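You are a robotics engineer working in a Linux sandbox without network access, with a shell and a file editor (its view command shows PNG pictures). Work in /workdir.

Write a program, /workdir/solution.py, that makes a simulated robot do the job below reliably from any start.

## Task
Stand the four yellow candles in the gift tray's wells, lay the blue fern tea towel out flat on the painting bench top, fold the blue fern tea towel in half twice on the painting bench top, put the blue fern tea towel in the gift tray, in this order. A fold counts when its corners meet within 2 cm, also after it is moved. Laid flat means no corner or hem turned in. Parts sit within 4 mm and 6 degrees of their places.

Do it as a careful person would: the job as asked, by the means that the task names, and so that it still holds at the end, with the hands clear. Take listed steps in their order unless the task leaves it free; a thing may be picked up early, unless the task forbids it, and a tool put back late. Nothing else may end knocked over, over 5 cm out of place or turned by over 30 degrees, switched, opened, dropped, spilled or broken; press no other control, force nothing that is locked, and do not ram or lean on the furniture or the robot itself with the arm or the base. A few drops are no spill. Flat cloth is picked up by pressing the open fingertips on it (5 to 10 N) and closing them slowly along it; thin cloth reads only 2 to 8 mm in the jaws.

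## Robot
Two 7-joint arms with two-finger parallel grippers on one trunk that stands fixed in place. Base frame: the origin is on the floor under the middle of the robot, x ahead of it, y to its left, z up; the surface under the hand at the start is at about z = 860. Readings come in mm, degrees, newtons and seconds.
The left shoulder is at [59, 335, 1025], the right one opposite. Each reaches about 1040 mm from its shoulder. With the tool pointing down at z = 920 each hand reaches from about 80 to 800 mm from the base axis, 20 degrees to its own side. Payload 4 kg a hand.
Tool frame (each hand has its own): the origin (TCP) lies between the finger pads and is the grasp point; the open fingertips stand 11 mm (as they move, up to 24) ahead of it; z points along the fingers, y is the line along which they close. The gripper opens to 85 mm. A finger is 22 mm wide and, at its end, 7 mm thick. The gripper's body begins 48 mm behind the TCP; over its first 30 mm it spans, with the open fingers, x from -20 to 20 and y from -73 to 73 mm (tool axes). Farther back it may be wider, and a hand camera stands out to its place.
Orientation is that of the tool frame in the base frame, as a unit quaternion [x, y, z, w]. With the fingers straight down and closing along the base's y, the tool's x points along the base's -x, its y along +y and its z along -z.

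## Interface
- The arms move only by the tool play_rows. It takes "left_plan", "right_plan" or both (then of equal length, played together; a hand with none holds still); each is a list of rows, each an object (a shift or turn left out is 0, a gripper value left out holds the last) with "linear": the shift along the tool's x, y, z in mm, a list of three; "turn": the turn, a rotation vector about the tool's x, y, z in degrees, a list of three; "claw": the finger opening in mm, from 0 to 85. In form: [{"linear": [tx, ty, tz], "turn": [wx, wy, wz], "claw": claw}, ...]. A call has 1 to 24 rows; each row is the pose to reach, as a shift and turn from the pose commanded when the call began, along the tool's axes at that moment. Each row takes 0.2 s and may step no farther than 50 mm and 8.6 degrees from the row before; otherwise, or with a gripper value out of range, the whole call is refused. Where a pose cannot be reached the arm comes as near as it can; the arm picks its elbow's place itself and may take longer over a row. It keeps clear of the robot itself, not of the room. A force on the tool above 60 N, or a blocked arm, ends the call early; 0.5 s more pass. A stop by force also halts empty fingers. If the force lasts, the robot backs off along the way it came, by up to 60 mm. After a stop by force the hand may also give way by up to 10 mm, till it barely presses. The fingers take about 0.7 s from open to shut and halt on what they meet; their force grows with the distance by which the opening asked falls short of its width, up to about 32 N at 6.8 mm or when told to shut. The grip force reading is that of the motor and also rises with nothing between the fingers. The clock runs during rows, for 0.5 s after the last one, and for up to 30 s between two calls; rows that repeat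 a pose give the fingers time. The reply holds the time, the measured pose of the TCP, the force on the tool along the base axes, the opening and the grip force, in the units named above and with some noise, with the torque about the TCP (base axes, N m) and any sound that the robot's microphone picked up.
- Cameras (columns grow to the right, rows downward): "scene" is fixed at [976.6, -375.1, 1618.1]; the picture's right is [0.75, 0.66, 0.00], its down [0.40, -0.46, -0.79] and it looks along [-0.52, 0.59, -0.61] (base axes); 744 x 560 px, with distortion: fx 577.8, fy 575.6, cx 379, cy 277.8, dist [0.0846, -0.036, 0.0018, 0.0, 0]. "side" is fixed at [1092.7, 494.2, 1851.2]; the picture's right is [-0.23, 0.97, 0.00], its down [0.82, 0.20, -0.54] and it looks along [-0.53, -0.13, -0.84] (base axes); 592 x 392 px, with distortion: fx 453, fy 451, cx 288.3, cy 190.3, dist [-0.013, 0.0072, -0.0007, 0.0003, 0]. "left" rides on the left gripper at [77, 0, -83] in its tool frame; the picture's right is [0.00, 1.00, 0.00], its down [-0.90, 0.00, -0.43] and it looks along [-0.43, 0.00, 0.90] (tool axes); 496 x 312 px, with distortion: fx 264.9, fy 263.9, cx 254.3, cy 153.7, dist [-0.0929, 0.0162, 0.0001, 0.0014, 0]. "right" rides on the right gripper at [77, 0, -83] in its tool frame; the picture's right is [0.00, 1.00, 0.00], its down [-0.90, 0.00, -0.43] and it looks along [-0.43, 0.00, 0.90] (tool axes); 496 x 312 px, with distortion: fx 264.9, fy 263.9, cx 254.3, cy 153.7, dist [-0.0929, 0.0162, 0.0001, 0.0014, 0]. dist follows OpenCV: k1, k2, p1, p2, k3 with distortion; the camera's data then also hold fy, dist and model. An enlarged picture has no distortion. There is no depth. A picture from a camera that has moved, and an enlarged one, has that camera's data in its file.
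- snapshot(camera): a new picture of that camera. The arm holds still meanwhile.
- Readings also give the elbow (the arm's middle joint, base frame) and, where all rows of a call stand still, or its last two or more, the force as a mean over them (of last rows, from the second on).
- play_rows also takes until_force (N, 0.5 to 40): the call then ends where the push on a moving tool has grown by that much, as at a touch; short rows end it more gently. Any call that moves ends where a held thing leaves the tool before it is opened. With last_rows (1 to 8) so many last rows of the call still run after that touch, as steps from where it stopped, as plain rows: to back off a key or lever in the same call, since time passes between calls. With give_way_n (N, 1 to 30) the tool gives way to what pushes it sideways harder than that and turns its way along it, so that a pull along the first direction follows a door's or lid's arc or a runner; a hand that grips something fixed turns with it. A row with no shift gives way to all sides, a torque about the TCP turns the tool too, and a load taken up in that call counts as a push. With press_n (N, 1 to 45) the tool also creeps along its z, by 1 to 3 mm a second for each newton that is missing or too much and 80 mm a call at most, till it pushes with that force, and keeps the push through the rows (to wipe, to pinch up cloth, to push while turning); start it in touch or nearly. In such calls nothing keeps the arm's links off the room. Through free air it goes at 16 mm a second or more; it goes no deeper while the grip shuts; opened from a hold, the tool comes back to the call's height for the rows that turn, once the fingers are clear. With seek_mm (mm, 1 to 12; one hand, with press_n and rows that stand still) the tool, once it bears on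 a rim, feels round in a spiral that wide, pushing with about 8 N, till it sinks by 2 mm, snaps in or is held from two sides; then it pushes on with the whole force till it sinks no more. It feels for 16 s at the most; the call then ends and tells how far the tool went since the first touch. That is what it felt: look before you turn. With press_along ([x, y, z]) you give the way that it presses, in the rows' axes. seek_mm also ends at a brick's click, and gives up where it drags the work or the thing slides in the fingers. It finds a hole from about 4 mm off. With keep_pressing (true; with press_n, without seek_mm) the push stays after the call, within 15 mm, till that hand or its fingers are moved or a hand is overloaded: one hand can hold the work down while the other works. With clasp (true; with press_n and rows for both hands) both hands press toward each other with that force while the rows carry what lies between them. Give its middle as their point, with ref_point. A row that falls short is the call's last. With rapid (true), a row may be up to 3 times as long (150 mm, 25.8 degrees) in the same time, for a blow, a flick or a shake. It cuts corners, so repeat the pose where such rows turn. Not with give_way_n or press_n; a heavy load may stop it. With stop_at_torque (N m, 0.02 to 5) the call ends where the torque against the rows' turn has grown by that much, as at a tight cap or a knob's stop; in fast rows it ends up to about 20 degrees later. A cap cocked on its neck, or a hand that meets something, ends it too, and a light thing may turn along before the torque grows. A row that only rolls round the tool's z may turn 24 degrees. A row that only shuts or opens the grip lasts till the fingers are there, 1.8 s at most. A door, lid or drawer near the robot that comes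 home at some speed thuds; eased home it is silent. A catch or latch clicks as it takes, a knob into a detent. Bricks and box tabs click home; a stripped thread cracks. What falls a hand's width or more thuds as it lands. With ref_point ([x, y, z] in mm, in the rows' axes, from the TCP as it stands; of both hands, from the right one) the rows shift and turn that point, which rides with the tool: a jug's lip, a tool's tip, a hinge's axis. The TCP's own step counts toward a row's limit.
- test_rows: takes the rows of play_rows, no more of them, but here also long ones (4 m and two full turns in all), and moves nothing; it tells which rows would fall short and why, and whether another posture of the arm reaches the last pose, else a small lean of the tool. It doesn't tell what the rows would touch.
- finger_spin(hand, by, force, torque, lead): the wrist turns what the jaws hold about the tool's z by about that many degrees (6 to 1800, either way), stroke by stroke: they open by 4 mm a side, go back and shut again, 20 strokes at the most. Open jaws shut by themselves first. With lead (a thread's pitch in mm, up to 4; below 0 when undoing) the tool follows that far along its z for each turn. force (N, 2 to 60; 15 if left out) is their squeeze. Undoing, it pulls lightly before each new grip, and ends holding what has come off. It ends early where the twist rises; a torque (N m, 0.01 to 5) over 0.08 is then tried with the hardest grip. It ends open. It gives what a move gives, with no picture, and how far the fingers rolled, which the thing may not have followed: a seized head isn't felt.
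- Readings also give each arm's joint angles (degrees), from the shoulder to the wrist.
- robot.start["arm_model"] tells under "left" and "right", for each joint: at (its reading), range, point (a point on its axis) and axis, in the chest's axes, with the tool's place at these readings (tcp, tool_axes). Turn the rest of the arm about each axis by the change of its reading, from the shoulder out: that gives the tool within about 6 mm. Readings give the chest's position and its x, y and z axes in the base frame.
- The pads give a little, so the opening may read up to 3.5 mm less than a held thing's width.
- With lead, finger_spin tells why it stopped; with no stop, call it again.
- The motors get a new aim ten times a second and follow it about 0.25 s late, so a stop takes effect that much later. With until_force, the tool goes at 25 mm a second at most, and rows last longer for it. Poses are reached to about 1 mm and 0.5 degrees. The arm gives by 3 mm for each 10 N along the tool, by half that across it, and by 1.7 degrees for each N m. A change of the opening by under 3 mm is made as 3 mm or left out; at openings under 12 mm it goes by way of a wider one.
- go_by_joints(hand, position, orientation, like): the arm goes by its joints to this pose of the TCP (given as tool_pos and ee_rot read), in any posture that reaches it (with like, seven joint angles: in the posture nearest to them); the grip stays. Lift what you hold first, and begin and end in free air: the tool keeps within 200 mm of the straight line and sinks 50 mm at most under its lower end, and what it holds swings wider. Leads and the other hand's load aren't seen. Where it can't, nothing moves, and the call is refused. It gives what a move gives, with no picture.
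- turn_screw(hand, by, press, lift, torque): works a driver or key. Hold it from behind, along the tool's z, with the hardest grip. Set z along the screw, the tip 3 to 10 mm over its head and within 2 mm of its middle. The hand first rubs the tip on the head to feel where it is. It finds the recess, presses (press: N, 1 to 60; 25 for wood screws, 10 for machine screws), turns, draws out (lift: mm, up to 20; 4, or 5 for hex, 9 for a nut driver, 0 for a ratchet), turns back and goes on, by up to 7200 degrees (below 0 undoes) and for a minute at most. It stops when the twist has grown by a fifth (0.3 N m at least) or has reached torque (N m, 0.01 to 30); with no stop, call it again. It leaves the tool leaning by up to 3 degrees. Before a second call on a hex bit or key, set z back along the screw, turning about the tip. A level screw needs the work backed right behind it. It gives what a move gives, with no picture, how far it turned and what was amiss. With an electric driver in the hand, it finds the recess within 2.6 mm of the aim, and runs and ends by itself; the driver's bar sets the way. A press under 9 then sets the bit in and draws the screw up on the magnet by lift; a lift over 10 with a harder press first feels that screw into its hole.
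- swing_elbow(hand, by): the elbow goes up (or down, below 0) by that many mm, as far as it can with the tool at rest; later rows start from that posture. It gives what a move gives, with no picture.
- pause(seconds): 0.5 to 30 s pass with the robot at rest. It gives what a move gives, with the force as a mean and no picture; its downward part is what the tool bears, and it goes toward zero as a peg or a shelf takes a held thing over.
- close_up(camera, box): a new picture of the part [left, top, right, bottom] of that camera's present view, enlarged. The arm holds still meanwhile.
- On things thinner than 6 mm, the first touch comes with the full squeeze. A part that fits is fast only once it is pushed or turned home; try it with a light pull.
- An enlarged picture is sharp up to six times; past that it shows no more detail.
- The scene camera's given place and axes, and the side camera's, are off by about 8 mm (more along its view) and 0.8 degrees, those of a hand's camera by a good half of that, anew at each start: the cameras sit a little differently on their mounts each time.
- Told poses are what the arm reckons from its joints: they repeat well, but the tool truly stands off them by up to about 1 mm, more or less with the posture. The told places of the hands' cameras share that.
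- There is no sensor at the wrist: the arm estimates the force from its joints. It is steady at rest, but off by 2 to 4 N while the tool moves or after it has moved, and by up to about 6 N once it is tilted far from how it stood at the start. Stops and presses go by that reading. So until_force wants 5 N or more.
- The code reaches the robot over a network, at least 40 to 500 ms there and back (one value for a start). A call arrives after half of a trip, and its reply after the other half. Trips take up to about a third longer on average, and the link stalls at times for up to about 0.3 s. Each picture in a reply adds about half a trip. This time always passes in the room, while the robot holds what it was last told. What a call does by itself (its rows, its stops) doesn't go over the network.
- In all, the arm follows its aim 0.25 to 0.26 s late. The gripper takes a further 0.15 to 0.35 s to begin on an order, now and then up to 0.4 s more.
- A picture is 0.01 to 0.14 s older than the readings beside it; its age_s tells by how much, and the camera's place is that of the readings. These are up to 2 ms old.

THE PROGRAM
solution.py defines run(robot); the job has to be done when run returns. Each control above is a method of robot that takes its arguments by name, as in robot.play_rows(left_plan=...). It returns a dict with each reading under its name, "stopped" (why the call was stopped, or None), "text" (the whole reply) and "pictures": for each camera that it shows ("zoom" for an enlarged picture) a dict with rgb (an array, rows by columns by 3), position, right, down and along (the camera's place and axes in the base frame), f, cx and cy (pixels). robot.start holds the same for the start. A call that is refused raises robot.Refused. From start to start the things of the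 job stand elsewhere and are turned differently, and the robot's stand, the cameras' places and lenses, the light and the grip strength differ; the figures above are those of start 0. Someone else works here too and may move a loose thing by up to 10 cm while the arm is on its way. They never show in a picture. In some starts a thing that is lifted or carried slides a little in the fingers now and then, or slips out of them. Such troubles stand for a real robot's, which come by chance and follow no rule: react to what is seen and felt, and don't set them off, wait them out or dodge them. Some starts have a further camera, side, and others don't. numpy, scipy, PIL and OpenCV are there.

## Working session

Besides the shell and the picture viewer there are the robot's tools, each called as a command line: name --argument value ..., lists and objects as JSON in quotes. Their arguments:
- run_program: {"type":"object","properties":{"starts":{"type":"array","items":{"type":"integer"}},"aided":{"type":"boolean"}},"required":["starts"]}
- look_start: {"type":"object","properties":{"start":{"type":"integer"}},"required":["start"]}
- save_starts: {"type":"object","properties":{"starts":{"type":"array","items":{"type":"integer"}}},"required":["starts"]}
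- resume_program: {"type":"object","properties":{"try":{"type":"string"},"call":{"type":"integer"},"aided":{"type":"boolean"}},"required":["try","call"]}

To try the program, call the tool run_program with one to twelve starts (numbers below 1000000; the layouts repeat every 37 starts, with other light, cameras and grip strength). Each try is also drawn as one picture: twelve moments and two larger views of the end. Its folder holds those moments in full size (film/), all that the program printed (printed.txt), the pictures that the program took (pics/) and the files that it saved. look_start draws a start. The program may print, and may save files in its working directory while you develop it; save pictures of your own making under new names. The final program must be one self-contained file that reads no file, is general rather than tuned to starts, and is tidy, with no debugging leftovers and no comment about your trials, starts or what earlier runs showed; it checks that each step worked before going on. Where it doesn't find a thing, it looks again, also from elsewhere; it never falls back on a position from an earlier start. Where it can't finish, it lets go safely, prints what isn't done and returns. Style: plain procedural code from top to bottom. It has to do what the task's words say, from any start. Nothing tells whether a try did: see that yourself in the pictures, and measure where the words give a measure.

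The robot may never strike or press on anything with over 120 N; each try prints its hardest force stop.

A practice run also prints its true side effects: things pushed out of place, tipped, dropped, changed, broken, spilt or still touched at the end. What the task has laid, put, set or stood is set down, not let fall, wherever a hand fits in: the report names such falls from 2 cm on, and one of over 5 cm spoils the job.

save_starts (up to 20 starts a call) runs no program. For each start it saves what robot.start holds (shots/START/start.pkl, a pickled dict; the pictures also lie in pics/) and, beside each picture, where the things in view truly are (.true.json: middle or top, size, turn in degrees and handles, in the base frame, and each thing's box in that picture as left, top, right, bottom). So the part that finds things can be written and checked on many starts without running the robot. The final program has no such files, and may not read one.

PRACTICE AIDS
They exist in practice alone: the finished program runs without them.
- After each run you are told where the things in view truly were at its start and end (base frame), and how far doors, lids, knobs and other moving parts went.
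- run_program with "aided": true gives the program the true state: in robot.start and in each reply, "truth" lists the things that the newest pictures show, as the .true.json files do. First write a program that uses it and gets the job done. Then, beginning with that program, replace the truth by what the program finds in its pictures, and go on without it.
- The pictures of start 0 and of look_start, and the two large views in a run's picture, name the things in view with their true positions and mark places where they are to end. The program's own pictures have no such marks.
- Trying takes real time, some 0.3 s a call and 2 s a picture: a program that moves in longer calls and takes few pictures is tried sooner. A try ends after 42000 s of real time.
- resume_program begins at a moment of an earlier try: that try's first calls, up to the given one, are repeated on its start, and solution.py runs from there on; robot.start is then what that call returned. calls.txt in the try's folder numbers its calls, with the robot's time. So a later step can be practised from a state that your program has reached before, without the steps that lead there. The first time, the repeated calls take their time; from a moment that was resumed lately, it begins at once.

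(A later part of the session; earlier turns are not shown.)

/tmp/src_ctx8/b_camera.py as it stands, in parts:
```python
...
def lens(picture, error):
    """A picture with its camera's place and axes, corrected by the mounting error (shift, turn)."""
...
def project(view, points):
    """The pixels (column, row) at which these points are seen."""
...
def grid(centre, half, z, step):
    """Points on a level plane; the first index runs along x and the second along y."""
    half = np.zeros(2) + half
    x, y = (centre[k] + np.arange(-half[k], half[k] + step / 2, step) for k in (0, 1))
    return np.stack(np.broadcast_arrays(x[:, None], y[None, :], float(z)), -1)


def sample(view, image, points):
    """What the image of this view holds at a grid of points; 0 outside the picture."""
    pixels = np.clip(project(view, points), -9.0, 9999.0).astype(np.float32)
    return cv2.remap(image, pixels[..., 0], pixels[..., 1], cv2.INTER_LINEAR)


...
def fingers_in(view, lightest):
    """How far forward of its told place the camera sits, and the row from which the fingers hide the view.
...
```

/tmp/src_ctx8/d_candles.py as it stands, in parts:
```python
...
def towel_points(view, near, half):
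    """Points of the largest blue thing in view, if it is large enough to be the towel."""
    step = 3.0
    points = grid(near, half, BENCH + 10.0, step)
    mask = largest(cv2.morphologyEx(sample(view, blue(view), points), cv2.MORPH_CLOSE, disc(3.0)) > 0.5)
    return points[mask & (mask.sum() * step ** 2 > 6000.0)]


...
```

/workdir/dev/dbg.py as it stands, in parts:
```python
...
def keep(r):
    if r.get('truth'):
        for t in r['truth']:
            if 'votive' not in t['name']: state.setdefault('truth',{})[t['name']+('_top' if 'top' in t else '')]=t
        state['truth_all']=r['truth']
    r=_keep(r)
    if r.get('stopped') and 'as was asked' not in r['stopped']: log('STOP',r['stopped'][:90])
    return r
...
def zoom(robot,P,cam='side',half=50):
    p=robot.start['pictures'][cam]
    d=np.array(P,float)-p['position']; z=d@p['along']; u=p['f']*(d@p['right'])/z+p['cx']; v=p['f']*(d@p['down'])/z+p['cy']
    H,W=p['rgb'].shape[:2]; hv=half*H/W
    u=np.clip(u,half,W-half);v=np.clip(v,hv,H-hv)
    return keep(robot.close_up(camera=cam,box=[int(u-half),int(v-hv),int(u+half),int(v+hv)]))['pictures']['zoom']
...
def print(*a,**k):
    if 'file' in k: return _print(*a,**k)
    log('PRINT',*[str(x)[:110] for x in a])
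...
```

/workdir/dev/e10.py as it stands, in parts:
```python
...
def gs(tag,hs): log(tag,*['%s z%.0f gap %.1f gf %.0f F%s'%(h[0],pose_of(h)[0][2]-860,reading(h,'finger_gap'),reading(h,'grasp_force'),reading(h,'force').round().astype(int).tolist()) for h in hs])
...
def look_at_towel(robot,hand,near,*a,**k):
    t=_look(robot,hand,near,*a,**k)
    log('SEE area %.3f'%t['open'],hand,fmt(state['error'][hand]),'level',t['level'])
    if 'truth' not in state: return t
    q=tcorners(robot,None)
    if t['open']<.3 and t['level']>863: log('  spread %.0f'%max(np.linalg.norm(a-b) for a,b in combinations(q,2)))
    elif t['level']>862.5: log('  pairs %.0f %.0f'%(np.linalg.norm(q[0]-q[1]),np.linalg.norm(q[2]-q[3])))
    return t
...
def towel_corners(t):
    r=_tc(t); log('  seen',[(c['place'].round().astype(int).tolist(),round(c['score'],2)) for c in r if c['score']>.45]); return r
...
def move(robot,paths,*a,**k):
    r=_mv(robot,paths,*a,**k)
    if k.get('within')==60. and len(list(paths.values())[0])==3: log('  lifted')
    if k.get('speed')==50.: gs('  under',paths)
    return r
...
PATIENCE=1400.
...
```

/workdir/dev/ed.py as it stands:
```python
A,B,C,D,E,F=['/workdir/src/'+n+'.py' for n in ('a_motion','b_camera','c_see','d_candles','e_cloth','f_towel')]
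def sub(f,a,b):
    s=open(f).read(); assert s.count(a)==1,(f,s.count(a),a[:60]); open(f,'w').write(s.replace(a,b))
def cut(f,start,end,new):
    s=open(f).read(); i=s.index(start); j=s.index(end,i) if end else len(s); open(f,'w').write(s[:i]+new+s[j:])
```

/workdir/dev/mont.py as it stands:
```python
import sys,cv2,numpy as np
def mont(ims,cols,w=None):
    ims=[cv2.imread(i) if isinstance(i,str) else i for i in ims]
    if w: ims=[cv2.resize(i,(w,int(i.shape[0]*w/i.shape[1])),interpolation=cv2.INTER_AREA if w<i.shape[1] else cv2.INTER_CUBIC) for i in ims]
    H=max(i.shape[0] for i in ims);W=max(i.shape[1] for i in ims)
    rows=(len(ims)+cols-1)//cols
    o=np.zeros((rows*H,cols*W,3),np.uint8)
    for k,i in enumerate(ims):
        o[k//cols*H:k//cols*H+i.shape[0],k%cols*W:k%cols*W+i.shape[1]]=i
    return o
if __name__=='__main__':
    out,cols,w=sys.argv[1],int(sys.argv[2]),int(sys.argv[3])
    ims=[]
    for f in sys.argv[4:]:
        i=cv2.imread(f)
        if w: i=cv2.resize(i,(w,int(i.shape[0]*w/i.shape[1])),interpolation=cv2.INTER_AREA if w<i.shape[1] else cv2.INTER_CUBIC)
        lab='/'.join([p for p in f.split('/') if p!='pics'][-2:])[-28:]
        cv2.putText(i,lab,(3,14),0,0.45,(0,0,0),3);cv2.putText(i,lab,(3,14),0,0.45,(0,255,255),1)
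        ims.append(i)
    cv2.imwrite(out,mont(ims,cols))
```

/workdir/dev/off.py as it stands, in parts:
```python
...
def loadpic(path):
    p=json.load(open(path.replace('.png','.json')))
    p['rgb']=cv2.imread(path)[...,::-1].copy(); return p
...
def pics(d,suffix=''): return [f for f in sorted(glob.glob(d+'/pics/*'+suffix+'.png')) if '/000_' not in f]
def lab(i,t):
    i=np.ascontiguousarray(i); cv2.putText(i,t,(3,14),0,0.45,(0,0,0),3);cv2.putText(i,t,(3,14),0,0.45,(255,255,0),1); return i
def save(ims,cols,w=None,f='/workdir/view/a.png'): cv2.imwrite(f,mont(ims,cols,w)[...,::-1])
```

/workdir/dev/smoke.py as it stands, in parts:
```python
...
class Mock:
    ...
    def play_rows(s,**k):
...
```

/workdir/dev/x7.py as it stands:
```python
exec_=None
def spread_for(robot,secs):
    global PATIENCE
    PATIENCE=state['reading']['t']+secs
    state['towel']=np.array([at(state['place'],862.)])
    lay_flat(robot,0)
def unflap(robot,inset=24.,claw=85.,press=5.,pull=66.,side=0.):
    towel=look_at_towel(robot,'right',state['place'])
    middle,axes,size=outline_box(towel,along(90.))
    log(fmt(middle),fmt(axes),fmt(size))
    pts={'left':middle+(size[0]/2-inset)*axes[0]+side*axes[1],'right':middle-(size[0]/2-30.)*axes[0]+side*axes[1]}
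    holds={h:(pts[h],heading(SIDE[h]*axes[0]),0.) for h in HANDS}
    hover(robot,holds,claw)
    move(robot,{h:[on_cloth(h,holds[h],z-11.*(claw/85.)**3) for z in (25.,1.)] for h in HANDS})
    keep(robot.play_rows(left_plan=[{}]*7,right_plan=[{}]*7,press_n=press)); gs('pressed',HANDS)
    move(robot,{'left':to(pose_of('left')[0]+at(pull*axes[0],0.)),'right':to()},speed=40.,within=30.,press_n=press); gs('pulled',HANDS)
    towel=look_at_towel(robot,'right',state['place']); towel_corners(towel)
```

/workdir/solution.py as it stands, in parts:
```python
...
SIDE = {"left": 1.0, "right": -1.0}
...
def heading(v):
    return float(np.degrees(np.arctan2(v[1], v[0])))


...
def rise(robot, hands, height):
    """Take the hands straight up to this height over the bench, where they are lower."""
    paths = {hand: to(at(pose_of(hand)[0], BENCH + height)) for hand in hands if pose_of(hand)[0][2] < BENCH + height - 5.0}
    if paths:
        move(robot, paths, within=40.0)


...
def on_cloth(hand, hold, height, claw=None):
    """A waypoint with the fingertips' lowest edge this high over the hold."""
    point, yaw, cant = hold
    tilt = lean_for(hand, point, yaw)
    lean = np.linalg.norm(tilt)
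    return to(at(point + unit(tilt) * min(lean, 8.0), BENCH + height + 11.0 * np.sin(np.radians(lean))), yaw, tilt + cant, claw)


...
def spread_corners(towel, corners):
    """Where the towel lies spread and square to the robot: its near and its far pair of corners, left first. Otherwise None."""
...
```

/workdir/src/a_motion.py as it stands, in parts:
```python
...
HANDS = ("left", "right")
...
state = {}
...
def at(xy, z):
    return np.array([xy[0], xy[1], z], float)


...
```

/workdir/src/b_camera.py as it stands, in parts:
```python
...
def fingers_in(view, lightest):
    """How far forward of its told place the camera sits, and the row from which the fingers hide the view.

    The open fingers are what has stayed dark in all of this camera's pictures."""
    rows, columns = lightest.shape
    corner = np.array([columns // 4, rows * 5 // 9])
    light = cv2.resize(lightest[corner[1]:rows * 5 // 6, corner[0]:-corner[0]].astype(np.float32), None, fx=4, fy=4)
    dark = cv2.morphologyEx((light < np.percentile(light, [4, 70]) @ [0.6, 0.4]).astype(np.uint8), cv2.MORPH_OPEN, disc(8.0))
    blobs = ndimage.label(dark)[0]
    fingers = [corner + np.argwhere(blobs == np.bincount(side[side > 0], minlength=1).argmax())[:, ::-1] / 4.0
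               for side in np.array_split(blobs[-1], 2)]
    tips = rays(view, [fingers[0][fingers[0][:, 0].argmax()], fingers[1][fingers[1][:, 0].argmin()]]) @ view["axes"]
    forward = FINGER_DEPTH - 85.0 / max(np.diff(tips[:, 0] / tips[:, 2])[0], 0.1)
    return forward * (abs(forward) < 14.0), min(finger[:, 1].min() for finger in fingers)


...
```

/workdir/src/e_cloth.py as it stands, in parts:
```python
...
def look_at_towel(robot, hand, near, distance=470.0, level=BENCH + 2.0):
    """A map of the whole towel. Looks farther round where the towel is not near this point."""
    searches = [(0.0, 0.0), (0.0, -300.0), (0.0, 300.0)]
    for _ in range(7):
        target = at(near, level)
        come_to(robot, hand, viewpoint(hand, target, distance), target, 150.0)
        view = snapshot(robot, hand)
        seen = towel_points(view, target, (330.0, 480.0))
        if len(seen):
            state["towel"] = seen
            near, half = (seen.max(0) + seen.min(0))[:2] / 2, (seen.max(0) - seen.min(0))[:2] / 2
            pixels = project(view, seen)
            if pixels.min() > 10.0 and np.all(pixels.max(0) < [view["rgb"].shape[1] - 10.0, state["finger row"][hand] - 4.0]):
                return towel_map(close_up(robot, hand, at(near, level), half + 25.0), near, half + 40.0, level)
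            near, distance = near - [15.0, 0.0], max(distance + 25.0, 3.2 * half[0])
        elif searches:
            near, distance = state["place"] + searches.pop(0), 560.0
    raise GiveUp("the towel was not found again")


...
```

View /workdir/view/a.png

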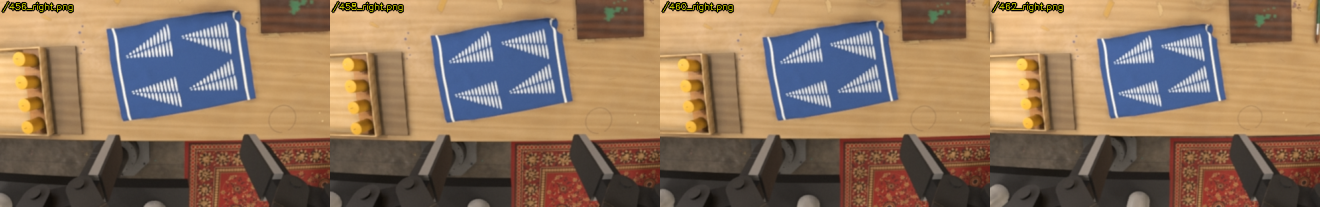

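```bash
cd /workdir; cat /tmp/v.py; cat dev/off.py; ls runs/050_start114/pics | tail -20; tail -20 runs/050_start114/log.txt; grep -n "mounting" runs/050_start114/log.txt; tail -15 runs/050_start114/calls.txt
```

```text
exec(open('/workdir/dev/off.py').read())
fs=pics('runs/050_start114')[-7:]
ims=[]
for f in fs:
    p=loadpic(f); print(f[-18:],np.round(p['position']),np.round(p['along'],2)); ims.append(lab(p['rgb'],f[-14:]))
save(ims[:4],4,330)
import sys; sys.path.insert(0,"/workdir/dev")
import glob,json,sys,os,numpy as np,cv2
src=''.join(open(f).read() for f in sorted(glob.glob('/workdir/src/[a-y]*.py')))
exec(compile(src,'src','exec'),globals())
def loadpic(path):
    p=json.load(open(path.replace('.png','.json')))
    p['rgb']=cv2.imread(path)[...,::-1].copy(); return p
from mont import mont
def pics(d,suffix=''): return [f for f in sorted(glob.glob(d+'/pics/*'+suffix+'.png')) if '/000_' not in f]
def lab(i,t):
    i=np.ascontiguousarray(i); cv2.putText(i,t,(3,14),0,0.45,(0,0,0),3);cv2.putText(i,t,(3,14),0,0.45,(255,255,0),1); return i
def save(ims,cols,w=None,f='/workdir/view/a.png'): cv2.imwrite(f,mont(ims,cols,w)[...,::-1])
444_right.json
444_right.png
446_right.json
446_right.png
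447_zoom.json
447_zoom.png
456_right.json
456_right.png
458_right.json
458_right.png
460_right.json
460_right.png
462_right.json
462_right.png
464_right.json
464_right.png
466_right.json
466_right.png
468_right.json
468_right.png
[678.5/3407]   shut l z2 gap 6.5 gf 10 F[1, 0, 10] r z1 gap 11.2 gf 26 F[1, 0, 11]
[682.5/3434] draw_taut -> 330.80
[708.7/3544] SEE area 0.976 right [-8.7, 2.2, -6.0, 0.3, -0.0, 0.1] level 862.0
[708.7/3544] corners [[683, -563, 866], [443, -523, 872], [457, -173, 866], [686, -197, 878]] open 0.96 top 878.0
[708.7/3545]   seen [([459, -174], 1.0), ([686, -566], 0.98), ([696, -195], 0.97), ([435, -528], 0.46)]
[708.7/3545] outline_box -> ([572.3, -368.7],[[0.07, 1.0], [1.0, -0.07]],[377.0, 259.0])
[708.7/3545] striped_end -> {place:[579.7, -181.2],out:[0.09, 1.0],bend:5.39,span:239.81,hem:21.91}
[708.7/3545] striped_end -> {place:[559.8, -554.3],out:[-0.07, -1.0],bend:4.68,span:256.15,hem:20.11}
[708.7/3545] DO lay
[708.7/3545] pinch {left:([471.3, -196.9],84.68),right:([450.6, -503.8],-92.28)}
[717.3/3580]   shut l z1 gap 2.4 gf 28 F[-2, 1, 9] r z1 gap 2.4 gf 28 F[2, 1, 9]
[721.3/3616] draw_taut -> 308.09
[749.5/3781] SEE area 0.976 right [-8.7, 2.2, -6.0, 0.3, -0.0, 0.1] level 862.0
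[749.5/3781] corners [[500, -607, 862], [731, -548, 867], [683, -198, 870], [438, -236, 861]] open 0.96 top 877.0
[749.5/3782]   seen [([442, -238], 1.0), ([503, -610], 1.0), ([687, -196], 1.0), ([735, -556], 0.98)]
[749.5/3782] unevenness -> 20.05
[749.5/3782] unevenness -> 20.05
[749.5/3782] DO smooth
[772.4/3851] PRINT Not done: the towel is not folded and in the tray (the towel was not found again).
[772.4/3851] END
1:[20.0/56] mounting_error -> [0.2, -0.4, 1.5, 0.3, 0.2, 0.4]
2:[38.3/99] mounting_error -> [-8.7, 2.2, -6.0, 0.3, -0.0, 0.1]
405 763.3 s play_rows
406 766.9 s play_rows
407 766.9 s snapshot
408 767.7 s play_rows
409 767.8 s snapshot
410 768.6 s play_rows
411 768.6 s snapshot
412 769.6 s play_rows
413 769.6 s snapshot
414 770.6 s play_rows
415 770.6 s snapshot
416 771.4 s play_rows
417 771.5 s snapshot
418 772.4 s play_rows
419 772.5 s snapshot
```

```bash
cd /workdir; cat > /tmp/v.py <<'E'
exec(open('/workdir/dev/off.py').read())
fs=pics('runs/050_start114')[-7:]
ims=[]
for f in fs:
    p=loadpic(f); v=lens(p,np.array([-8.7, 2.2, -6.0, 0.3, -0.0, 0.1]))
    seen=towel_points(v,np.array([590,-403,862.]),(330.,480.))
    px=project(v,seen)
    print(f[-14:],np.round(p['position']),len(seen),seen.min(0),seen.max(0),px.min(0).round(),px.max(0).round())
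E
python3 /tmp/v.py
```

```text
/456_right.png [ 585. -403. 1332.] 7943 [ 467. -622.  870.] [ 752. -232.  870.] [161.  18.] [381. 180.]
/458_right.png [ 595. -429. 1357.] 7769 [ 470. -622.  870.] [ 752. -235.  870.] [154.  29.] [361. 181.]
/460_right.png [ 596. -427. 1381.] 7635 [ 470. -622.  870.] [ 752. -235.  870.] [157.  33.] [355. 179.]
/462_right.png [ 595. -428. 1407.] 7507 [ 470. -622.  870.] [ 752. -232.  870.] [162.  38.] [352. 176.]
/464_right.png [ 567. -422. 1432.] 7440 [ 470. -622.  870.] [ 752. -235.  870.] [168.  42.] [348. 174.]
/466_right.png [ 535. -418. 1453.] 7327 [ 470. -622.  870.] [ 755. -235.  870.] [171.  43.] [344. 170.]
/468_right.png [ 500. -410. 1476.] 7312 [ 470. -622.  870.] [ 755. -232.  870.] [175.  50.] [341. 171.]
```

```bash
cd /workdir; cat > /tmp/v.py <<'E'
exec(open('/workdir/dev/off.py').read())
ims=[]
for d in sorted(glob.glob('runs/050_start*'))+sorted(glob.glob('runs/043_start*')):
    out=[]
    for h in HANDS:
        fs=sorted(glob.glob(d+'/pics/*_'+h+'.png'))
        # up to the end of calibration
        allf=[f for f in sorted(glob.glob(d+'/pics/*.png')) if 'zoom' not in f]
        zo=sorted(glob.glob(d+'/pics/*zoom.png'))[0]
        fs=[f for f in fs if f<zo]
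        if h=='left': fs=fs[:-1]
        L=np.max([loadpic(f)['rgb'].max(2) for f in fs],0)
        v=lens(loadpic(fs[0]),np.zeros(6))
        fw,row=fingers_in(v,L)
        L2=np.max([loadpic(f)['rgb'].max(2) for f in sorted(glob.glob(d+'/pics/*_'+h+'.png'))[:14]],0)
        out.append('%s n%d fw %.1f row %.0f'%(h[0],len(fs),fw,row))
        if row<185 or d.endswith('114'): ims.append(lab(np.dstack([L]*3),d[-7:]+h))
    print(d,out)
save(ims[:8],4,330)
E
python3 /tmp/v.py
```

```text
runs/050_start100 ['l n8 fw 10.3 row 204', 'r n6 fw 1.7 row 194']
runs/050_start101 ['l n6 fw 1.5 row 198', 'r n4 fw 5.3 row 207']
runs/050_start103 ['l n6 fw -0.5 row 204', 'r n4 fw 0.1 row 206']
runs/050_start104 ['l n6 fw -5.2 row 200', 'r n4 fw 12.8 row 216']
runs/050_start106 ['l n6 fw 5.3 row 208', 'r n4 fw -0.7 row 202']
runs/050_start107 ['l n6 fw 10.4 row 203', 'r n4 fw -0.7 row 206']
runs/050_start109 ['l n6 fw -0.8 row 203', 'r n4 fw 9.5 row 212']
runs/050_start112 ['l n5 fw 4.9 row 198', 'r n7 fw -5.2 row 200']
runs/050_start114 ['l n5 fw -0.2 row 204', 'r n7 fw -0.0 row 173']
runs/050_start115 ['l n6 fw 3.9 row 198', 'r n4 fw 1.1 row 204']
runs/050_start116 ['l n6 fw -1.7 row 188', 'r n4 fw -0.8 row 196']
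runs/050_start118 ['l n6 fw 3.0 row 204', 'r n4 fw 2.5 row 210']
runs/043_start58 ['l n6 fw 4.9 row 210', 'r n4 fw 10.9 row 201']
runs/043_start59 ['l n6 fw 6.6 row 204', 'r n4 fw -6.0 row 199']
runs/043_start60 ['l n6 fw 5.6 row 212', 'r n4 fw 0.3 row 205']
runs/043_start61 ['l n6 fw 1.7 row 202', 'r n4 fw -1.6 row 206']
runs/043_start62 ['l n6 fw -1.4 row 208', 'r n4 fw 2.7 row 200']
runs/043_start63 ['l n8 fw 3.0 row 200', 'r n6 fw -6.2 row 205']
runs/043_start64 ['l n6 fw 4.1 row 196', 'r n4 fw 5.6 row 209']
runs/043_start65 ['l n7 fw 6.2 row 211', 'r n5 fw -3.0 row 201']
runs/043_start66 ['l n6 fw 7.7 row 207', 'r n4 fw 4.9 row 196']
runs/043_start67 ['l n6 fw 0.5 row 209', 'r n4 fw 9.3 row 205']
runs/043_start74 ['l n8 fw -0.7 row 200', 'r n6 fw -4.9 row 191']
runs/043_start75 ['l n5 fw -4.8 row 204', 'r n7 fw 0.2 row 200']
```

View /workdir/view/a.png

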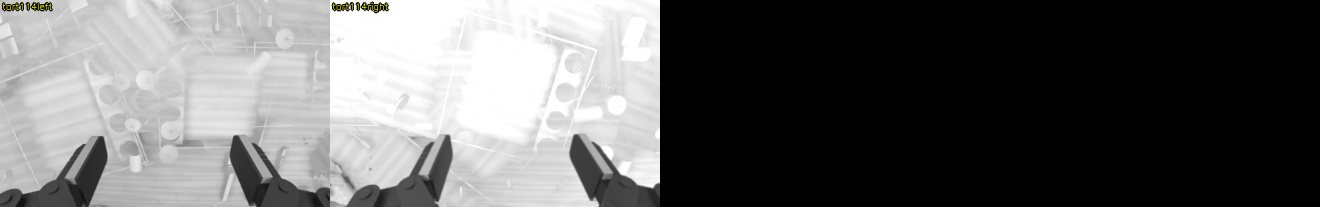

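```bash
cd /workdir; cp -r src /tmp/src_ctx9; cat > /tmp/e.py <<'E'
exec(open('/workdir/dev/ed.py').read())
sub(B,"corner = np.array([columns // 4, rows * 5 // 9])","corner = np.array([columns // 7, rows * 5 // 9])")
sub(B,"min(finger[:, 1].min() for finger in fingers)","max(min(finger[:, 1].min() for finger in fingers), 0.6 * rows)")
sub(E,"""    for _ in range(7):
        target = at(near, level)""","""    for looks in range(8):
        target = at(near, level)""")
sub(E,"""            if pixels.min() > 10.0 and np.all(pixels.max(0) < [view["rgb"].shape[1] - 10.0, state["finger row"][hand] - 4.0]):""",
"""            if looks > 5 or pixels.min() > 10.0 and np.all(pixels.max(0) < [view["rgb"].shape[1] - 10.0, state["finger row"][hand] - 4.0]):""")
E
python3 /tmp/e.py; python3 /tmp/v.py; grep -n "SEE\|seen\|DO\|uneven" runs/050_start118/log.txt | sed -n 1,75p | cut -c1-170
```

```text
runs/050_start100 ['l n8 fw 10.3 row 204', 'r n6 fw 1.7 row 194']
runs/050_start101 ['l n6 fw 1.5 row 198', 'r n4 fw 5.3 row 207']
runs/050_start103 ['l n6 fw -0.5 row 204', 'r n4 fw 0.1 row 206']
runs/050_start104 ['l n6 fw -5.2 row 200', 'r n4 fw 12.8 row 216']
runs/050_start106 ['l n6 fw 5.3 row 208', 'r n4 fw -0.7 row 202']
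runs/050_start107 ['l n6 fw 10.5 row 203', 'r n4 fw -0.7 row 205']
runs/050_start109 ['l n6 fw -0.8 row 203', 'r n4 fw 9.5 row 212']
runs/050_start112 ['l n5 fw 4.9 row 198', 'r n7 fw -5.2 row 200']
runs/050_start114 ['l n5 fw -0.2 row 204', 'r n7 fw -5.5 row 203']
runs/050_start115 ['l n6 fw 3.9 row 198', 'r n4 fw 1.1 row 204']
runs/050_start116 ['l n6 fw -1.7 row 188', 'r n4 fw -0.8 row 196']
runs/050_start118 ['l n6 fw 3.1 row 204', 'r n4 fw 2.6 row 210']
runs/043_start58 ['l n6 fw 4.9 row 210', 'r n4 fw 10.9 row 201']
runs/043_start59 ['l n6 fw 6.6 row 204', 'r n4 fw -6.0 row 199']
runs/043_start60 ['l n6 fw 5.6 row 212', 'r n4 fw 0.3 row 205']
runs/043_start61 ['l n6 fw 1.7 row 202', 'r n4 fw -1.6 row 206']
runs/043_start62 ['l n6 fw -1.4 row 208', 'r n4 fw 2.9 row 200']
runs/043_start63 ['l n8 fw 3.0 row 200', 'r n6 fw -6.2 row 205']
runs/043_start64 ['l n6 fw 4.1 row 196', 'r n4 fw 5.6 row 209']
runs/043_start65 ['l n7 fw 6.2 row 211', 'r n5 fw -3.1 row 201']
runs/043_start66 ['l n6 fw 7.7 row 207', 'r n4 fw 4.9 row 196']
runs/043_start67 ['l n6 fw 0.5 row 209', 'r n4 fw 9.3 row 205']
runs/043_start74 ['l n8 fw -0.7 row 200', 'r n6 fw -5.0 row 191']
runs/043_start75 ['l n5 fw -4.8 row 204', 'r n7 fw 0.2 row 200']
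5:[46.2/118] DO put_in_well
7:[65.1/168] DO put_in_well
9:[98.5/259] DO put_in_well
11:[121.9/318] DO stand_up
13:[142.4/359] DO put_in_well
17:[176.5/464] SEE area 0.335 right [-7.4, -2.7, 2.5, 0.1, 0.8, -0.1] level 862.0
19:[176.5/465]   seen [([723, -376], 1.0), ([551, -304], 0.67), ([479, -508], 0.51)]
23:[176.5/465] DO drag
26:[202.8/641] SEE area 0.794 right [-7.4, -2.7, 2.5, 0.1, 0.8, -0.1] level 862.0
28:[202.8/643]   seen [([538, -381], 0.99), ([562, 55], 0.9), ([441, -77], 0.54), ([741, -266], 0.54)]
32:[202.8/643] DO lay
36:[240.7/786] SEE area 0.991 right [-7.4, -2.7, 2.5, 0.1, 0.8, -0.1] level 862.0
38:[240.7/787]   seen [([479, -319], 1.0), ([738, 53], 1.0), ([490, 51], 0.93), ([720, -316], 0.74)]
39:[240.7/787] unevenness -> 20.81
40:[240.7/787] unevenness -> 76.72
41:[240.7/787] DO smooth
42:[260.1/832] SEE area 0.998 right [-7.4, -2.7, 2.5, 0.1, 0.8, -0.1] level 862.0
44:[260.1/833]   seen [([479, -317], 1.0), ([742, 55], 1.0), ([493, 51], 0.91), ([722, -317], 0.71)]
45:[260.1/833] unevenness -> 26.96
46:[260.1/833] unevenness -> 85.83
47:[260.1/833] DO smooth
48:[278.1/885] SEE area 1.000 right [-7.4, -2.7, 2.5, 0.1, 0.8, -0.1] level 862.0
50:[278.1/886]   seen [([483, -322], 1.0), ([743, 51], 1.0), ([496, 46], 0.93), ([724, -324], 0.68)]
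51:[278.1/886] unevenness -> 21.43
52:[278.1/886] unevenness -> 97.20
53:[278.1/886] DO lay
57:[318.7/1080] SEE area 0.983 right [-7.4, -2.7, 2.5, 0.1, 0.8, -0.1] level 862.0
59:[318.7/1081]   seen [([519, 92], 1.0), ([739, -305], 1.0), ([490, -277], 0.84)]
63:[318.7/1081] DO lay
67:[355.1/1248] SEE area 0.995 right [-7.4, -2.7, 2.5, 0.1, 0.8, -0.1] level 862.0
69:[355.1/1249]   seen [([475, 28], 1.0), ([501, -347], 1.0), ([725, 50], 1.0), ([754, -299], 0.65)]
70:[355.1/1249] unevenness -> 11.51
71:[355.1/1249] unevenness -> 105.11
72:[355.1/1249] DO smooth
73:[372.9/1299] SEE area 1.003 right [-7.4, -2.7, 2.5, 0.1, 0.8, -0.1] level 862.0
75:[372.9/1300]   seen [([476, 29], 1.0), ([502, -344], 1.0), ([724, 55], 1.0), ([754, -306], 0.64)]
76:[372.9/1300] unevenness -> 11.42
77:[372.9/1300] unevenness -> 109.26
78:[372.9/1300] DO smooth
79:[392.6/1348] SEE area 1.002 right [-7.4, -2.7, 2.5, 0.1, 0.8, -0.1] level 862.0
81:[392.6/1349]   seen [([475, 29], 1.0), ([505, -342], 1.0), ([723, 57], 1.0), ([756, -302], 0.66)]
82:[392.6/1349] unevenness -> 11.32
83:[392.6/1349] unevenness -> 102.46
84:[392.6/1349] DO lay
88:[427.5/1504] SEE area 1.005 right [-7.4, -2.7, 2.5, 0.1, 0.8, -0.1] level 862.0
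90:[427.5/1505]   seen [([513, 80], 1.0), ([737, -319], 1.0), ([490, -291], 0.89), ([756, 52], 0.89)]
91:[427.5/1505] unevenness -> 32.80
92:[427.5/1505] unevenness -> 32.81
93:[427.5/1505] DO smooth
94:[447.8/1585] SEE area 1.010 right [-7.4, -2.7, 2.5, 0.1, 0.8, -0.1] level 862.0
96:[447.8/1586]   seen [([514, 81], 1.0), ([738, -319], 1.0), ([758, 58], 0.91), ([493, -291], 0.86)]
97:[447.8/1586] unevenness -> 42.81
98:[447.8/1586] unevenness -> 28.12
99:[447.8/1586] DO smooth
100:[465.9/1676] SEE area 1.006 right [-7.4, -2.7, 2.5, 0.1, 0.8, -0.1] level 862.0
102:[465.9/1676]   seen [([514, 83], 1.0), ([737, -319], 0.99), ([758, 58], 0.97), ([491, -288], 0.87)]
103:[465.9/1676] unevenness -> 40.29
104:[465.9/1676] unevenness -> 12.41
105:[465.9/1677] DO lay
109:[503.8/1924] SEE area 1.012 right [-7.4, -2.7, 2.5, 0.1, 0.8, -0.1] level 862.0
111:[503.8/1925]   seen [([493, 49], 1.0), ([502, -330], 1.0), ([739, 58], 1.0), ([759, -300], 0.61)]
112:[503.8/1925] unevenness -> 18.37
113:[503.8/1925] unevenness -> 116.41
114:[503.8/1925] DO smooth
115:[524.2/2002] SEE area 1.011 right [-7.4, -2.7, 2.5, 0.1, 0.8, -0.1] level 862.0
117:[524.2/2003]   seen [([495, 41], 1.0), ([513, -335], 1.0), ([741, 60], 1.0), ([761, -309], 0.75)]
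118:[524.2/2003] unevenness -> 11.47
119:[524.2/2003] unevenness -> 74.31
120:[524.2/2003] DO smooth
121:[542.1/2068] SEE area 1.014 right [-7.4, -2.7, 2.5, 0.1, 0.8, -0.1] level 862.0
123:[542.1/2069]   seen [([495, 41], 1.0), ([514, -334], 1.0), ([741, 61], 1.0), ([762, -309], 0.76)]
124:[542.1/2069] unevenness -> 11.63
125:[542.1/2069] unevenness -> 71.43
126:[542.1/2069] DO lay
130:[580.2/2362] SEE area 1.002 right [-7.4, -2.7, 2.5, 0.1, 0.8, -0.1] level 862.0
```

```bash
cd /workdir; cat dev/lk.py; grep -n "close_up" runs/050_start118/calls.txt | sed -n 8,24p; ls runs/050_start118/pics/*zoom.png | sed -n 8,24p | xargs -n1 basename | tr '\n' ' '
```

```text
# lk.py cols run@slice ... : raw zoom pictures of towel looks
exec(open('/workdir/dev/seq.py').read().split("if __name__")[0])
ims=[]
for d in sys.argv[2:]:
    d,_,sl=d.partition('@')
    for f,k in eval('zooms(d)[%s]'%(sl or ':')):
        ims.append(lab(cv2.imread(f)[...,::-1],'%s t%s %s %s'%(d[-2:],k['t'],k.get('open'),k['note']))); print(k['t'],str(k.get('Q')).replace(' ',''))
save(ims,int(sys.argv[1]),int(os.environ.get('W',520)))
86:86 137.6 s close_up
92:92 144.6 s close_up
109:109 176.7 s close_up
121:121 203.0 s close_up
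135:135 240.9 s close_up
144:144 260.3 s close_up
153:153 278.3 s close_up
167:167 318.9 s close_up
181:181 355.3 s close_up
190:190 373.1 s close_up
199:199 392.8 s close_up
213:213 427.7 s close_up
222:222 448.0 s close_up
231:231 466.1 s close_up
245:245 504.0 s close_up
254:254 524.4 s close_up
263:263 542.3 s close_up
107_zoom.png 114_zoom.png 134_zoom.png 148_zoom.png 165_zoom.png 175_zoom.png 185_zoom.png 202_zoom.png 217_zoom.png 227_zoom.png 237_zoom.png 253_zoom.png 263_zoom.png 272_zoom.png 288_zoom.png 297_zoom.png 307_zoom.png 
```

```bash
cd /workdir; cat > /tmp/v.py <<'E'
exec(open('/workdir/dev/off.py').read())
ims=[]
for n,c in (('165',(720,-316)),('185',(724,-324)),('202',(490,-277)),('202',(760,60)),('217',(754,-299)),('237',(756,-302)),('253',(490,-291)),('253',(756,52)),('272',(491,-288)),('272',(758,58)),('288',(759,-300)),('307',(762,-309))):
    v=lens(loadpic('runs/050_start118/pics/%s_zoom.png'%n),np.array([-7.4, -2.7, 2.5, 0.1, 0.8, -0.1]))
    g=grid(c,55.,862.,0.4)[::-1,::-1]
    ims.append(lab(sample(v,v['rgb'],g),n+str(c)))
save(ims,6,240)
E
python3 /tmp/v.py
```

```text
(no output)
```

View /workdir/view/a.png

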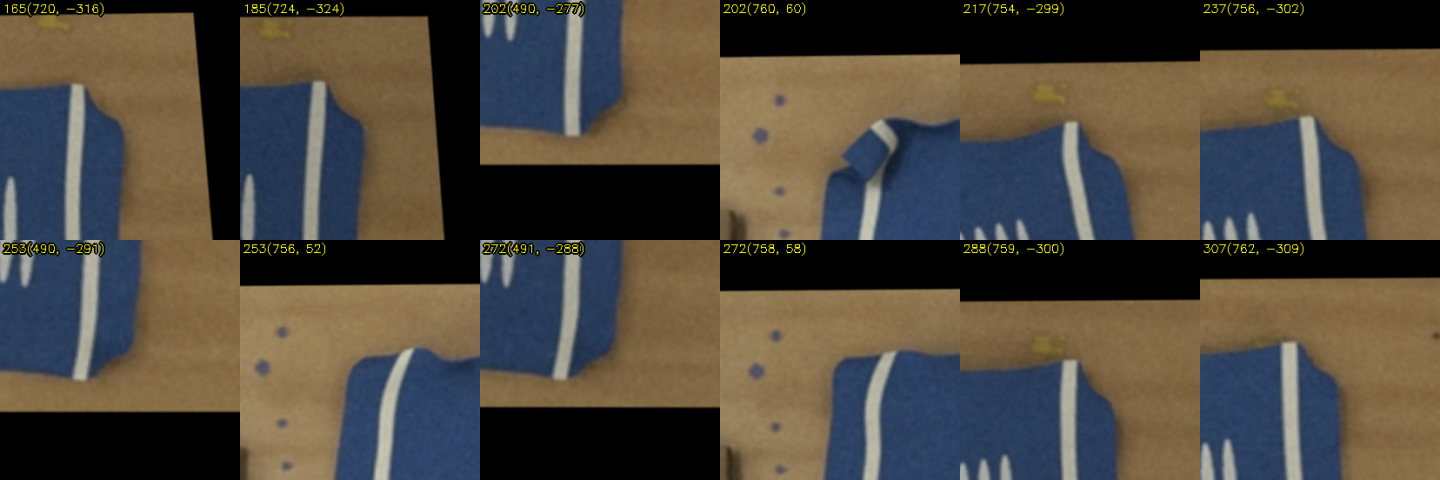

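```bash
cd /workdir; cat > dev/x8.py <<'E'
def pairs_now(robot):
    towel=look_at_towel(robot,'right',state['place']); cs=towel_corners(towel)
    return towel,spread_corners(towel,cs)
def brush(robot,which=0,low=2.5,start=28.,out=0.,speed=40.,claw=0.,way=(1.,1.),press=None):
    towel,pairs=pairs_now(robot); pair=pairs[which]
    hem=pair[0]['place']-pair[1]['place']
    def both(inset,height):
        return {hand:on_cloth(hand,(c['place']+(8.+way[0]*(inset-8.))*c['long']+(8.+way[1]*(inset-8.))*c['short'],heading(SIDE[hand]*hem),0.),height,claw) for hand,c in zip(HANDS,pair)}
    rise(robot,HANDS,100.); move(robot,both(start+15,110.)); move(robot,both(start+15,9.)); move(robot,both(start,low),speed=60.); gs('start',HANDS)
    if press: keep(robot.play_rows(left_plan=[{}]*5,right_plan=[{}]*5,press_n=press)); gs('pressed',HANDS)
    move(robot,both(out,low),speed=speed); gs('end',HANDS)
    pairs_now(robot)
E
cat > dev/hb.sh <<'E'
cd /workdir; sed -e '/^PATIENCE=/,$d' dev/e10.py > /tmp/e10b.py; cat src/[a-y]*.py dev/dbg.py /tmp/e10b.py dev/xlib.py dev/x7.py dev/x8.py > solution.py; python3 -c "import solution"
E
sh dev/hb.sh; cat > dev/queue.txt <<'E'
brush(robot,low=2.5)
brush(robot,low=1.0)
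brush(robot,low=1.0,way=(1.,0.),start=34.,out=-6.)
E
```

```text
(no output)
```

resume_program --try "050_start118" --call 213 --aided true

```text
start 118: the program ran to its end; ended at 445 s after 17 calls; force stops 0; side effects: none; picture: runs/051_start118/film.png
truly, at the start (base frame, mm): beeswax votive middle [498.0, 145.0, 898.0], turned -90.0 degrees; beeswax votive middle [573.0, 56.0, 877.0], turned 179.0 degrees; beeswax votive middle [627.0, 145.0, 898.0], turned -90.0 degrees; beeswax votive middle [709.0, 160.0, 898.0], turned -91.0 degrees; blue fern tea towel middle [577.0, -419.0, 877.0], its own corners [[520.0, -523.0, 879.0], [602.0, -488.0, 861.0], [725.0, -375.0, 861.0], [550.0, -344.0, 861.0]], 34% lying open; painting bench top top [890.0, 200.0, 860.0], turned -90.0 degrees; gift tray top [595.0, 347.0, 872.0], turned -90.0 degrees; gift parts board middle [595.0, 280.0, 864.0], turned -90.0 degrees; gift tray middle [595.0, 320.0, 881.0], turned -90.0 degrees
truly, at the end (base frame, mm): beeswax votive middle [509.0, 228.0, 902.0], turned -90.0 degrees; beeswax votive middle [567.0, 228.0, 902.0], turned -44.0 degrees; beeswax votive middle [624.0, 228.0, 902.0], turned -90.0 degrees; beeswax votive middle [683.0, 227.0, 902.0], turned -91.0 degrees; blue fern tea towel middle [608.0, -132.0, 862.0], its own corners [[712.0, -334.0, 870.0], [472.0, -290.0, 872.0], [502.0, 72.0, 861.0], [746.0, 32.0, 861.0]], 100% lying open; painting bench top top [890.0, 200.0, 860.0], turned -90.0 degrees; gift tray top [595.0, 347.0, 872.0], turned -90.0 degrees; gift tray middle [595.0, 320.0, 881.0], turned -90.0 degrees; gift parts board middle [595.0, 280.0, 864.0], turned -90.0 degrees
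truly, parts that move: painting bench top right drawer slides from 0 (shut) to 601 (open) mm: 0 at the start, 0 to 0 on the way, 0 at the end; painting bench top left drawer slides from 0 (shut) to 601 (open) mm: 0 at the start, 0 to 0 on the way, 0 at the end; painting bench bottom right drawer slides from 0 (shut) to 601 (open) mm: 0 at the start, 0 to 0 on the way, 0 at the end; painting bench bottom left drawer slides from 0 (shut) to 601 (open) mm: 0 at the start, 0 to 0 on the way, 0 at the end; painting bench top far right drawer slides from 0 (shut) to 601 (open) mm: 0 at the start, 0 to 0 on the way, 0 at the end; painting bench bottom far right drawer slides from 0 (shut) to 601 (open) mm: 0 at the start, 0 to 0 on the way, 0 at the end
```

resume_program --try "050_start118" --call 213 --aided true

```text
start 118: the program ran to its end; ended at 441 s after 12 calls; force stops 0; side effects: fern towel on the floor; picture: runs/052_start118/film.png
truly, at the start (base frame, mm): beeswax votive middle [498.0, 145.0, 898.0], turned -90.0 degrees; beeswax votive middle [573.0, 56.0, 877.0], turned 179.0 degrees; beeswax votive middle [627.0, 145.0, 898.0], turned -90.0 degrees; beeswax votive middle [709.0, 160.0, 898.0], turned -91.0 degrees; blue fern tea towel middle [577.0, -419.0, 877.0], its own corners [[520.0, -523.0, 879.0], [602.0, -488.0, 861.0], [725.0, -375.0, 861.0], [550.0, -344.0, 861.0]], 34% lying open; painting bench top top [890.0, 200.0, 860.0], turned -90.0 degrees; gift tray top [595.0, 347.0, 872.0], turned -90.0 degrees; gift parts board middle [595.0, 280.0, 864.0], turned -90.0 degrees; gift tray middle [595.0, 320.0, 881.0], turned -90.0 degrees
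truly, at the end (base frame, mm): beeswax votive middle [509.0, 228.0, 902.0], turned -90.0 degrees; beeswax votive middle [567.0, 228.0, 902.0], turned -44.0 degrees; beeswax votive middle [624.0, 228.0, 902.0], turned -90.0 degrees; beeswax votive middle [683.0, 227.0, 902.0], turned -91.0 degrees; blue fern tea towel middle [474.0, -197.0, 859.0], its own corners [[583.0, -191.0, 876.0], [510.0, -288.0, 874.0], [472.0, -270.0, 861.0], [471.0, -213.0, 720.0]], 19% lying open; painting bench top top [890.0, 200.0, 860.0], turned -90.0 degrees; gift tray top [595.0, 347.0, 872.0], turned -90.0 degrees; gift parts board middle [595.0, 280.0, 864.0], turned -90.0 degrees; gift tray middle [595.0, 320.0, 881.0], turned -90.0 degrees; glass muller middle [880.0, -300.0, 910.0], turned 90.0 degrees; wooden palette middle [830.0, -480.0, 862.0], turned -86.0 degrees
```

resume_program --try "050_start118" --call 213 --aided true

```text
start 118: the program ran to its end; ended at 448 s after 17 calls; force stops 0; side effects: none; picture: runs/053_start118/film.png
truly, at the start (base frame, mm): beeswax votive middle [498.0, 145.0, 898.0], turned -90.0 degrees; beeswax votive middle [573.0, 56.0, 877.0], turned 179.0 degrees; beeswax votive middle [627.0, 145.0, 898.0], turned -90.0 degrees; beeswax votive middle [709.0, 160.0, 898.0], turned -91.0 degrees; blue fern tea towel middle [577.0, -419.0, 877.0], its own corners [[520.0, -523.0, 879.0], [602.0, -488.0, 861.0], [725.0, -375.0, 861.0], [550.0, -344.0, 861.0]], 34% lying open; painting bench top top [890.0, 200.0, 860.0], turned -90.0 degrees; gift tray top [595.0, 347.0, 872.0], turned -90.0 degrees; gift parts board middle [595.0, 280.0, 864.0], turned -90.0 degrees; gift tray middle [595.0, 320.0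, 881.0], turned -90.0 degrees
truly, at the end (base frame, mm): beeswax votive middle [509.0, 228.0, 902.0], turned -90.0 degrees; beeswax votive middle [567.0, 228.0, 902.0], turned -44.0 degrees; beeswax votive middle [624.0, 228.0, 902.0], turned -90.0 degrees; beeswax votive middle [683.0, 227.0, 902.0], turned -91.0 degrees; blue fern tea towel middle [606.0, -151.0, 862.0], its own corners [[720.0, -345.0, 870.0], [479.0, -318.0, 873.0], [492.0, 38.0, 861.0], [735.0, 22.0, 861.0]], 98% lying open; painting bench top top [890.0, 200.0, 860.0], turned -90.0 degrees; gift tray top [595.0, 347.0, 872.0], turned -90.0 degrees; gift tray middle [595.0, 320.0, 881.0], turned -90.0 degrees; gift parts board middle [595.0, 280.0, 864.0], turned -90.0 degrees
```

```bash
cd /workdir; for r in 051 052 053; do echo == $r; cut -c1-200 runs/${r}_start118/log.txt; done; cat dev/queue.txt
```

```text
== 051
[427.7/928] EXP brush(robot,low=2.5)
[428.8/931] SEE area 1.018 right [0.0, 0.0, 0.0, 0.0, 0.0, 0.0] level 862.0
[428.8/931] corners [[736, -314, 870], [496, -277, 871], [514, 84, 861], [760, 52, 861]] open 0.99 top 876.0
[428.8/931]   seen [([511, 83], 1.0), ([732, -320], 1.0), ([486, -292], 0.89), ([755, 52], 0.88)]
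[435.3/942] start l z3.1 F-1 gap 0.0 gf 27 r z3.0 F0 gap 0.0 gf 25
[436.8/948] end l z2.5 F-1 gap 0.0 gf 27 r z2.3 F-0 gap 0.0 gf 24
[444.4/962] SEE area 1.017 right [0.0, 0.0, 0.0, 0.0, 0.0, 0.0] level 862.0
[444.4/962] corners [[712, -334, 870], [472, -290, 872], [502, 72, 861], [746, 32, 861]] open 1.0 top 876.0
[444.4/963]   seen [([499, 70], 1.0), ([709, -341], 1.0), ([463, -302], 0.85), ([742, 33], 0.84)]
== 052
[427.7/2] EXP brush(robot,low=1.0)
[428.8/5] SEE area 1.018 right [0.0, 0.0, 0.0, 0.0, 0.0, 0.0] level 862.0
[428.8/5] corners [[736, -314, 870], [496, -277, 871], [514, 84, 861], [760, 52, 861]] open 0.99 top 876.0
[428.8/6]   seen [([510, 83], 1.0), ([733, -320], 1.0), ([486, -292], 0.89), ([756, 53], 0.88)]
[436.9/18] start l z1.6 F0 gap 0.0 gf 26 r z1.9 F0 gap 0.0 gf 27
[438.7/28] end l z1.7 F1 gap 0.0 gf 26 r z2.0 F3 gap 0.0 gf 26
[441.2/43] STOP stopped in row 5 (right hand): the arm was blocked; the commanded pose is now the measured
[441.2/43] PRINT stopped in row 5 (right hand): the arm was blocked; the commanded pose is now the measured one
== 053
[427.7/2] EXP brush(robot,low=1.0,way=(1.,0.),start=34.,out=-6.)
[428.8/5] SEE area 1.018 right [0.0, 0.0, 0.0, 0.0, 0.0, 0.0] level 862.0
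[428.8/5] corners [[736, -314, 870], [496, -277, 871], [514, 84, 861], [760, 52, 861]] open 0.99 top 876.0
[428.8/6]   seen [([510, 82], 1.0), ([732, -321], 1.0), ([486, -292], 0.91), ([755, 53], 0.86)]
[437.6/22] start l z1.6 F0 gap 0.0 gf 26 r z1.7 F3 gap 0.0 gf 27
[440.1/33] end l z0.0 F-2 gap 0.0 gf 26 r z1.6 F0 gap 0.0 gf 26
[447.8/49] SEE area 0.999 right [0.0, 0.0, 0.0, 0.0, 0.0, 0.0] level 862.0
[447.8/49] corners [[720, -345, 870], [479, -318, 873], [492, 38, 861], [735, 22, 861]] open 0.98 top 876.0
[447.8/50]   seen [([488, 37], 1.0), ([717, -351], 1.0), ([731, 22], 0.9), ([469, -330], 0.89)]
```

View /workdir/runs/052_start118/film.png

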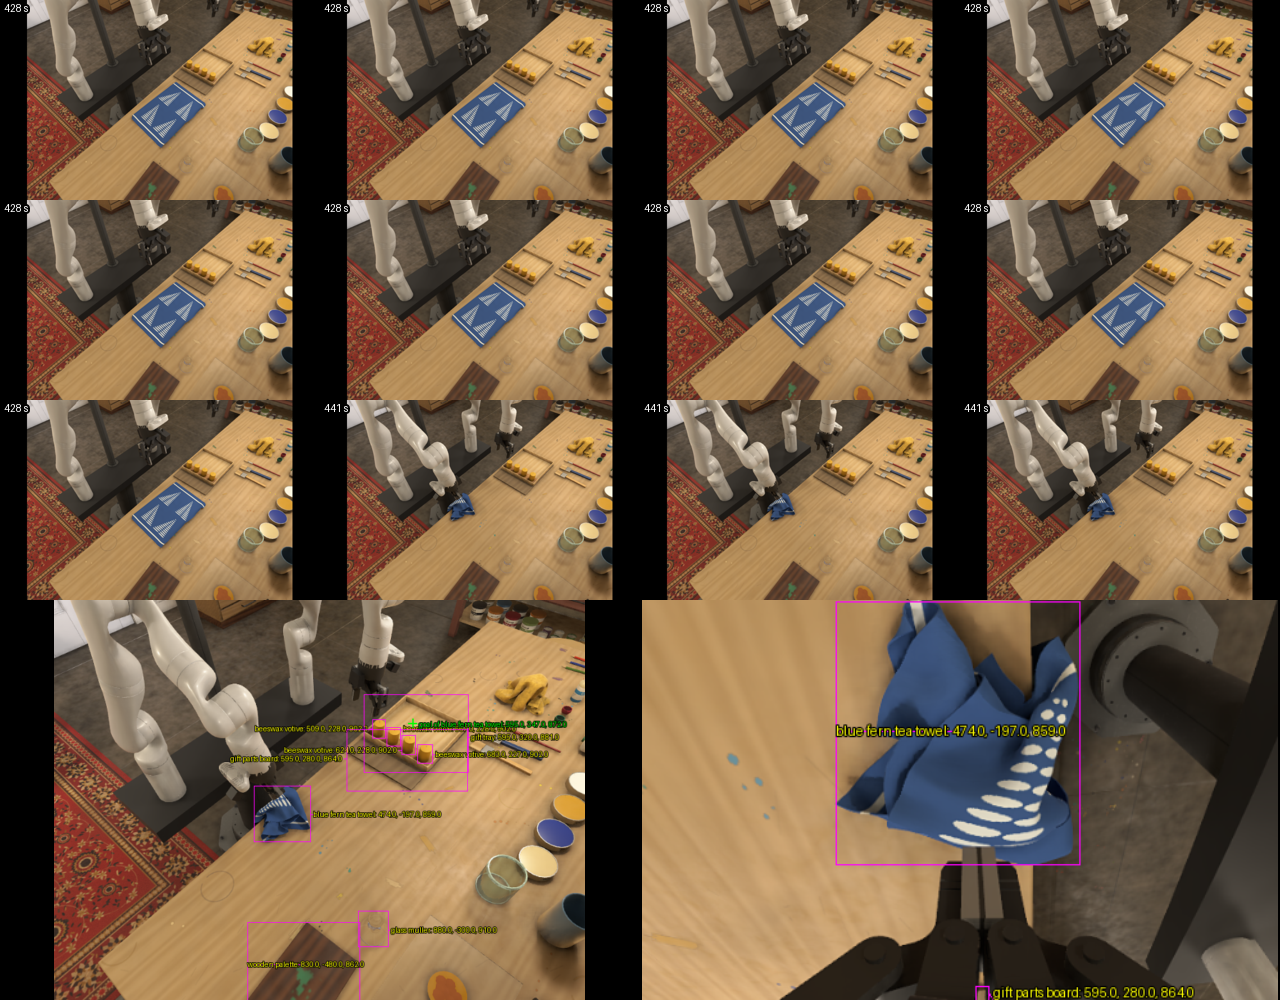

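```bash
cd /workdir; tail -14 runs/052_start118/calls.txt; ls runs/052_start118/film runs/052_start118/pics; grep -h "STOP" runs/0[345]*/log.txt | cut -c1-140 | sed 's/^\[[^]]*\]//' | sort | uniq -c
```

```text
212 427.6 s snapshot
213 427.7 s close_up
214 427.8 s snapshot
215 427.9 s snapshot
216 428.0 s snapshot
217 428.8 s play_rows
218 428.9 s snapshot
219 429.0 s close_up
220 433.9 s play_rows
221 436.0 s play_rows
222 436.9 s play_rows
223 438.7 s play_rows
224 439.9 s play_rows
225 441.2 s play_rows
runs/052_start118/film:
00_428s.png
01_428s.png
02_428s.png
03_428s.png
04_428s.png
05_428s.png
06_428s.png
07_428s.png
08_428s.png
09_441s.png
10_441s.png
11_441s.png

runs/052_start118/pics:
255_zoom.json
255_zoom.png
256_left.json
256_left.png
257_right.json
257_right.png
258_scene.json
258_scene.png
260_right.json
260_right.png
261_zoom.json
261_zoom.png
      1  STOP stopped in row 10 (left hand): the held thing left the tool; the commanded pose is now the
      2  STOP stopped in row 11 (left hand): the held thing left the tool; the commanded pose is now the
      1  STOP stopped in row 12 (left hand): the held thing left the tool; the commanded pose is now the
      1  STOP stopped in row 14 (left hand): the held thing left the tool; the commanded pose is now the
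      1  STOP stopped in row 15 (left hand): the held thing left the tool; the commanded pose is now the
      1  STOP stopped in row 2 (left hand): the held thing left the tool; the commanded pose is now the 
      1  STOP stopped in row 3 (left hand): the held thing left the tool; the commanded pose is now the 
      1  STOP stopped in row 3 (right hand): the held thing left the tool; the commanded pose is now the
      4  STOP stopped in row 4 (left hand): the held thing left the tool; the commanded pose is now the 
      2  STOP stopped in row 4 (right hand): the force on the tool passed its limit at 60 N (the reading
      4  STOP stopped in row 4 (right hand): the held thing left the tool; the commanded pose is now the
      3  STOP stopped in row 5 (left hand): the held thing left the tool; the commanded pose is now the 
      1  STOP stopped in row 5 (right hand): the arm was blocked; the commanded pose is now the measured
      1  STOP stopped in row 6 (left hand): the held thing left the tool; the commanded pose is now the 
      1  STOP stopped in row 8 (left hand): the held thing left the tool; the commanded pose is now the 
      1  STOP stopped in row 8 (right hand): the held thing left the tool; the commanded pose is now the
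```

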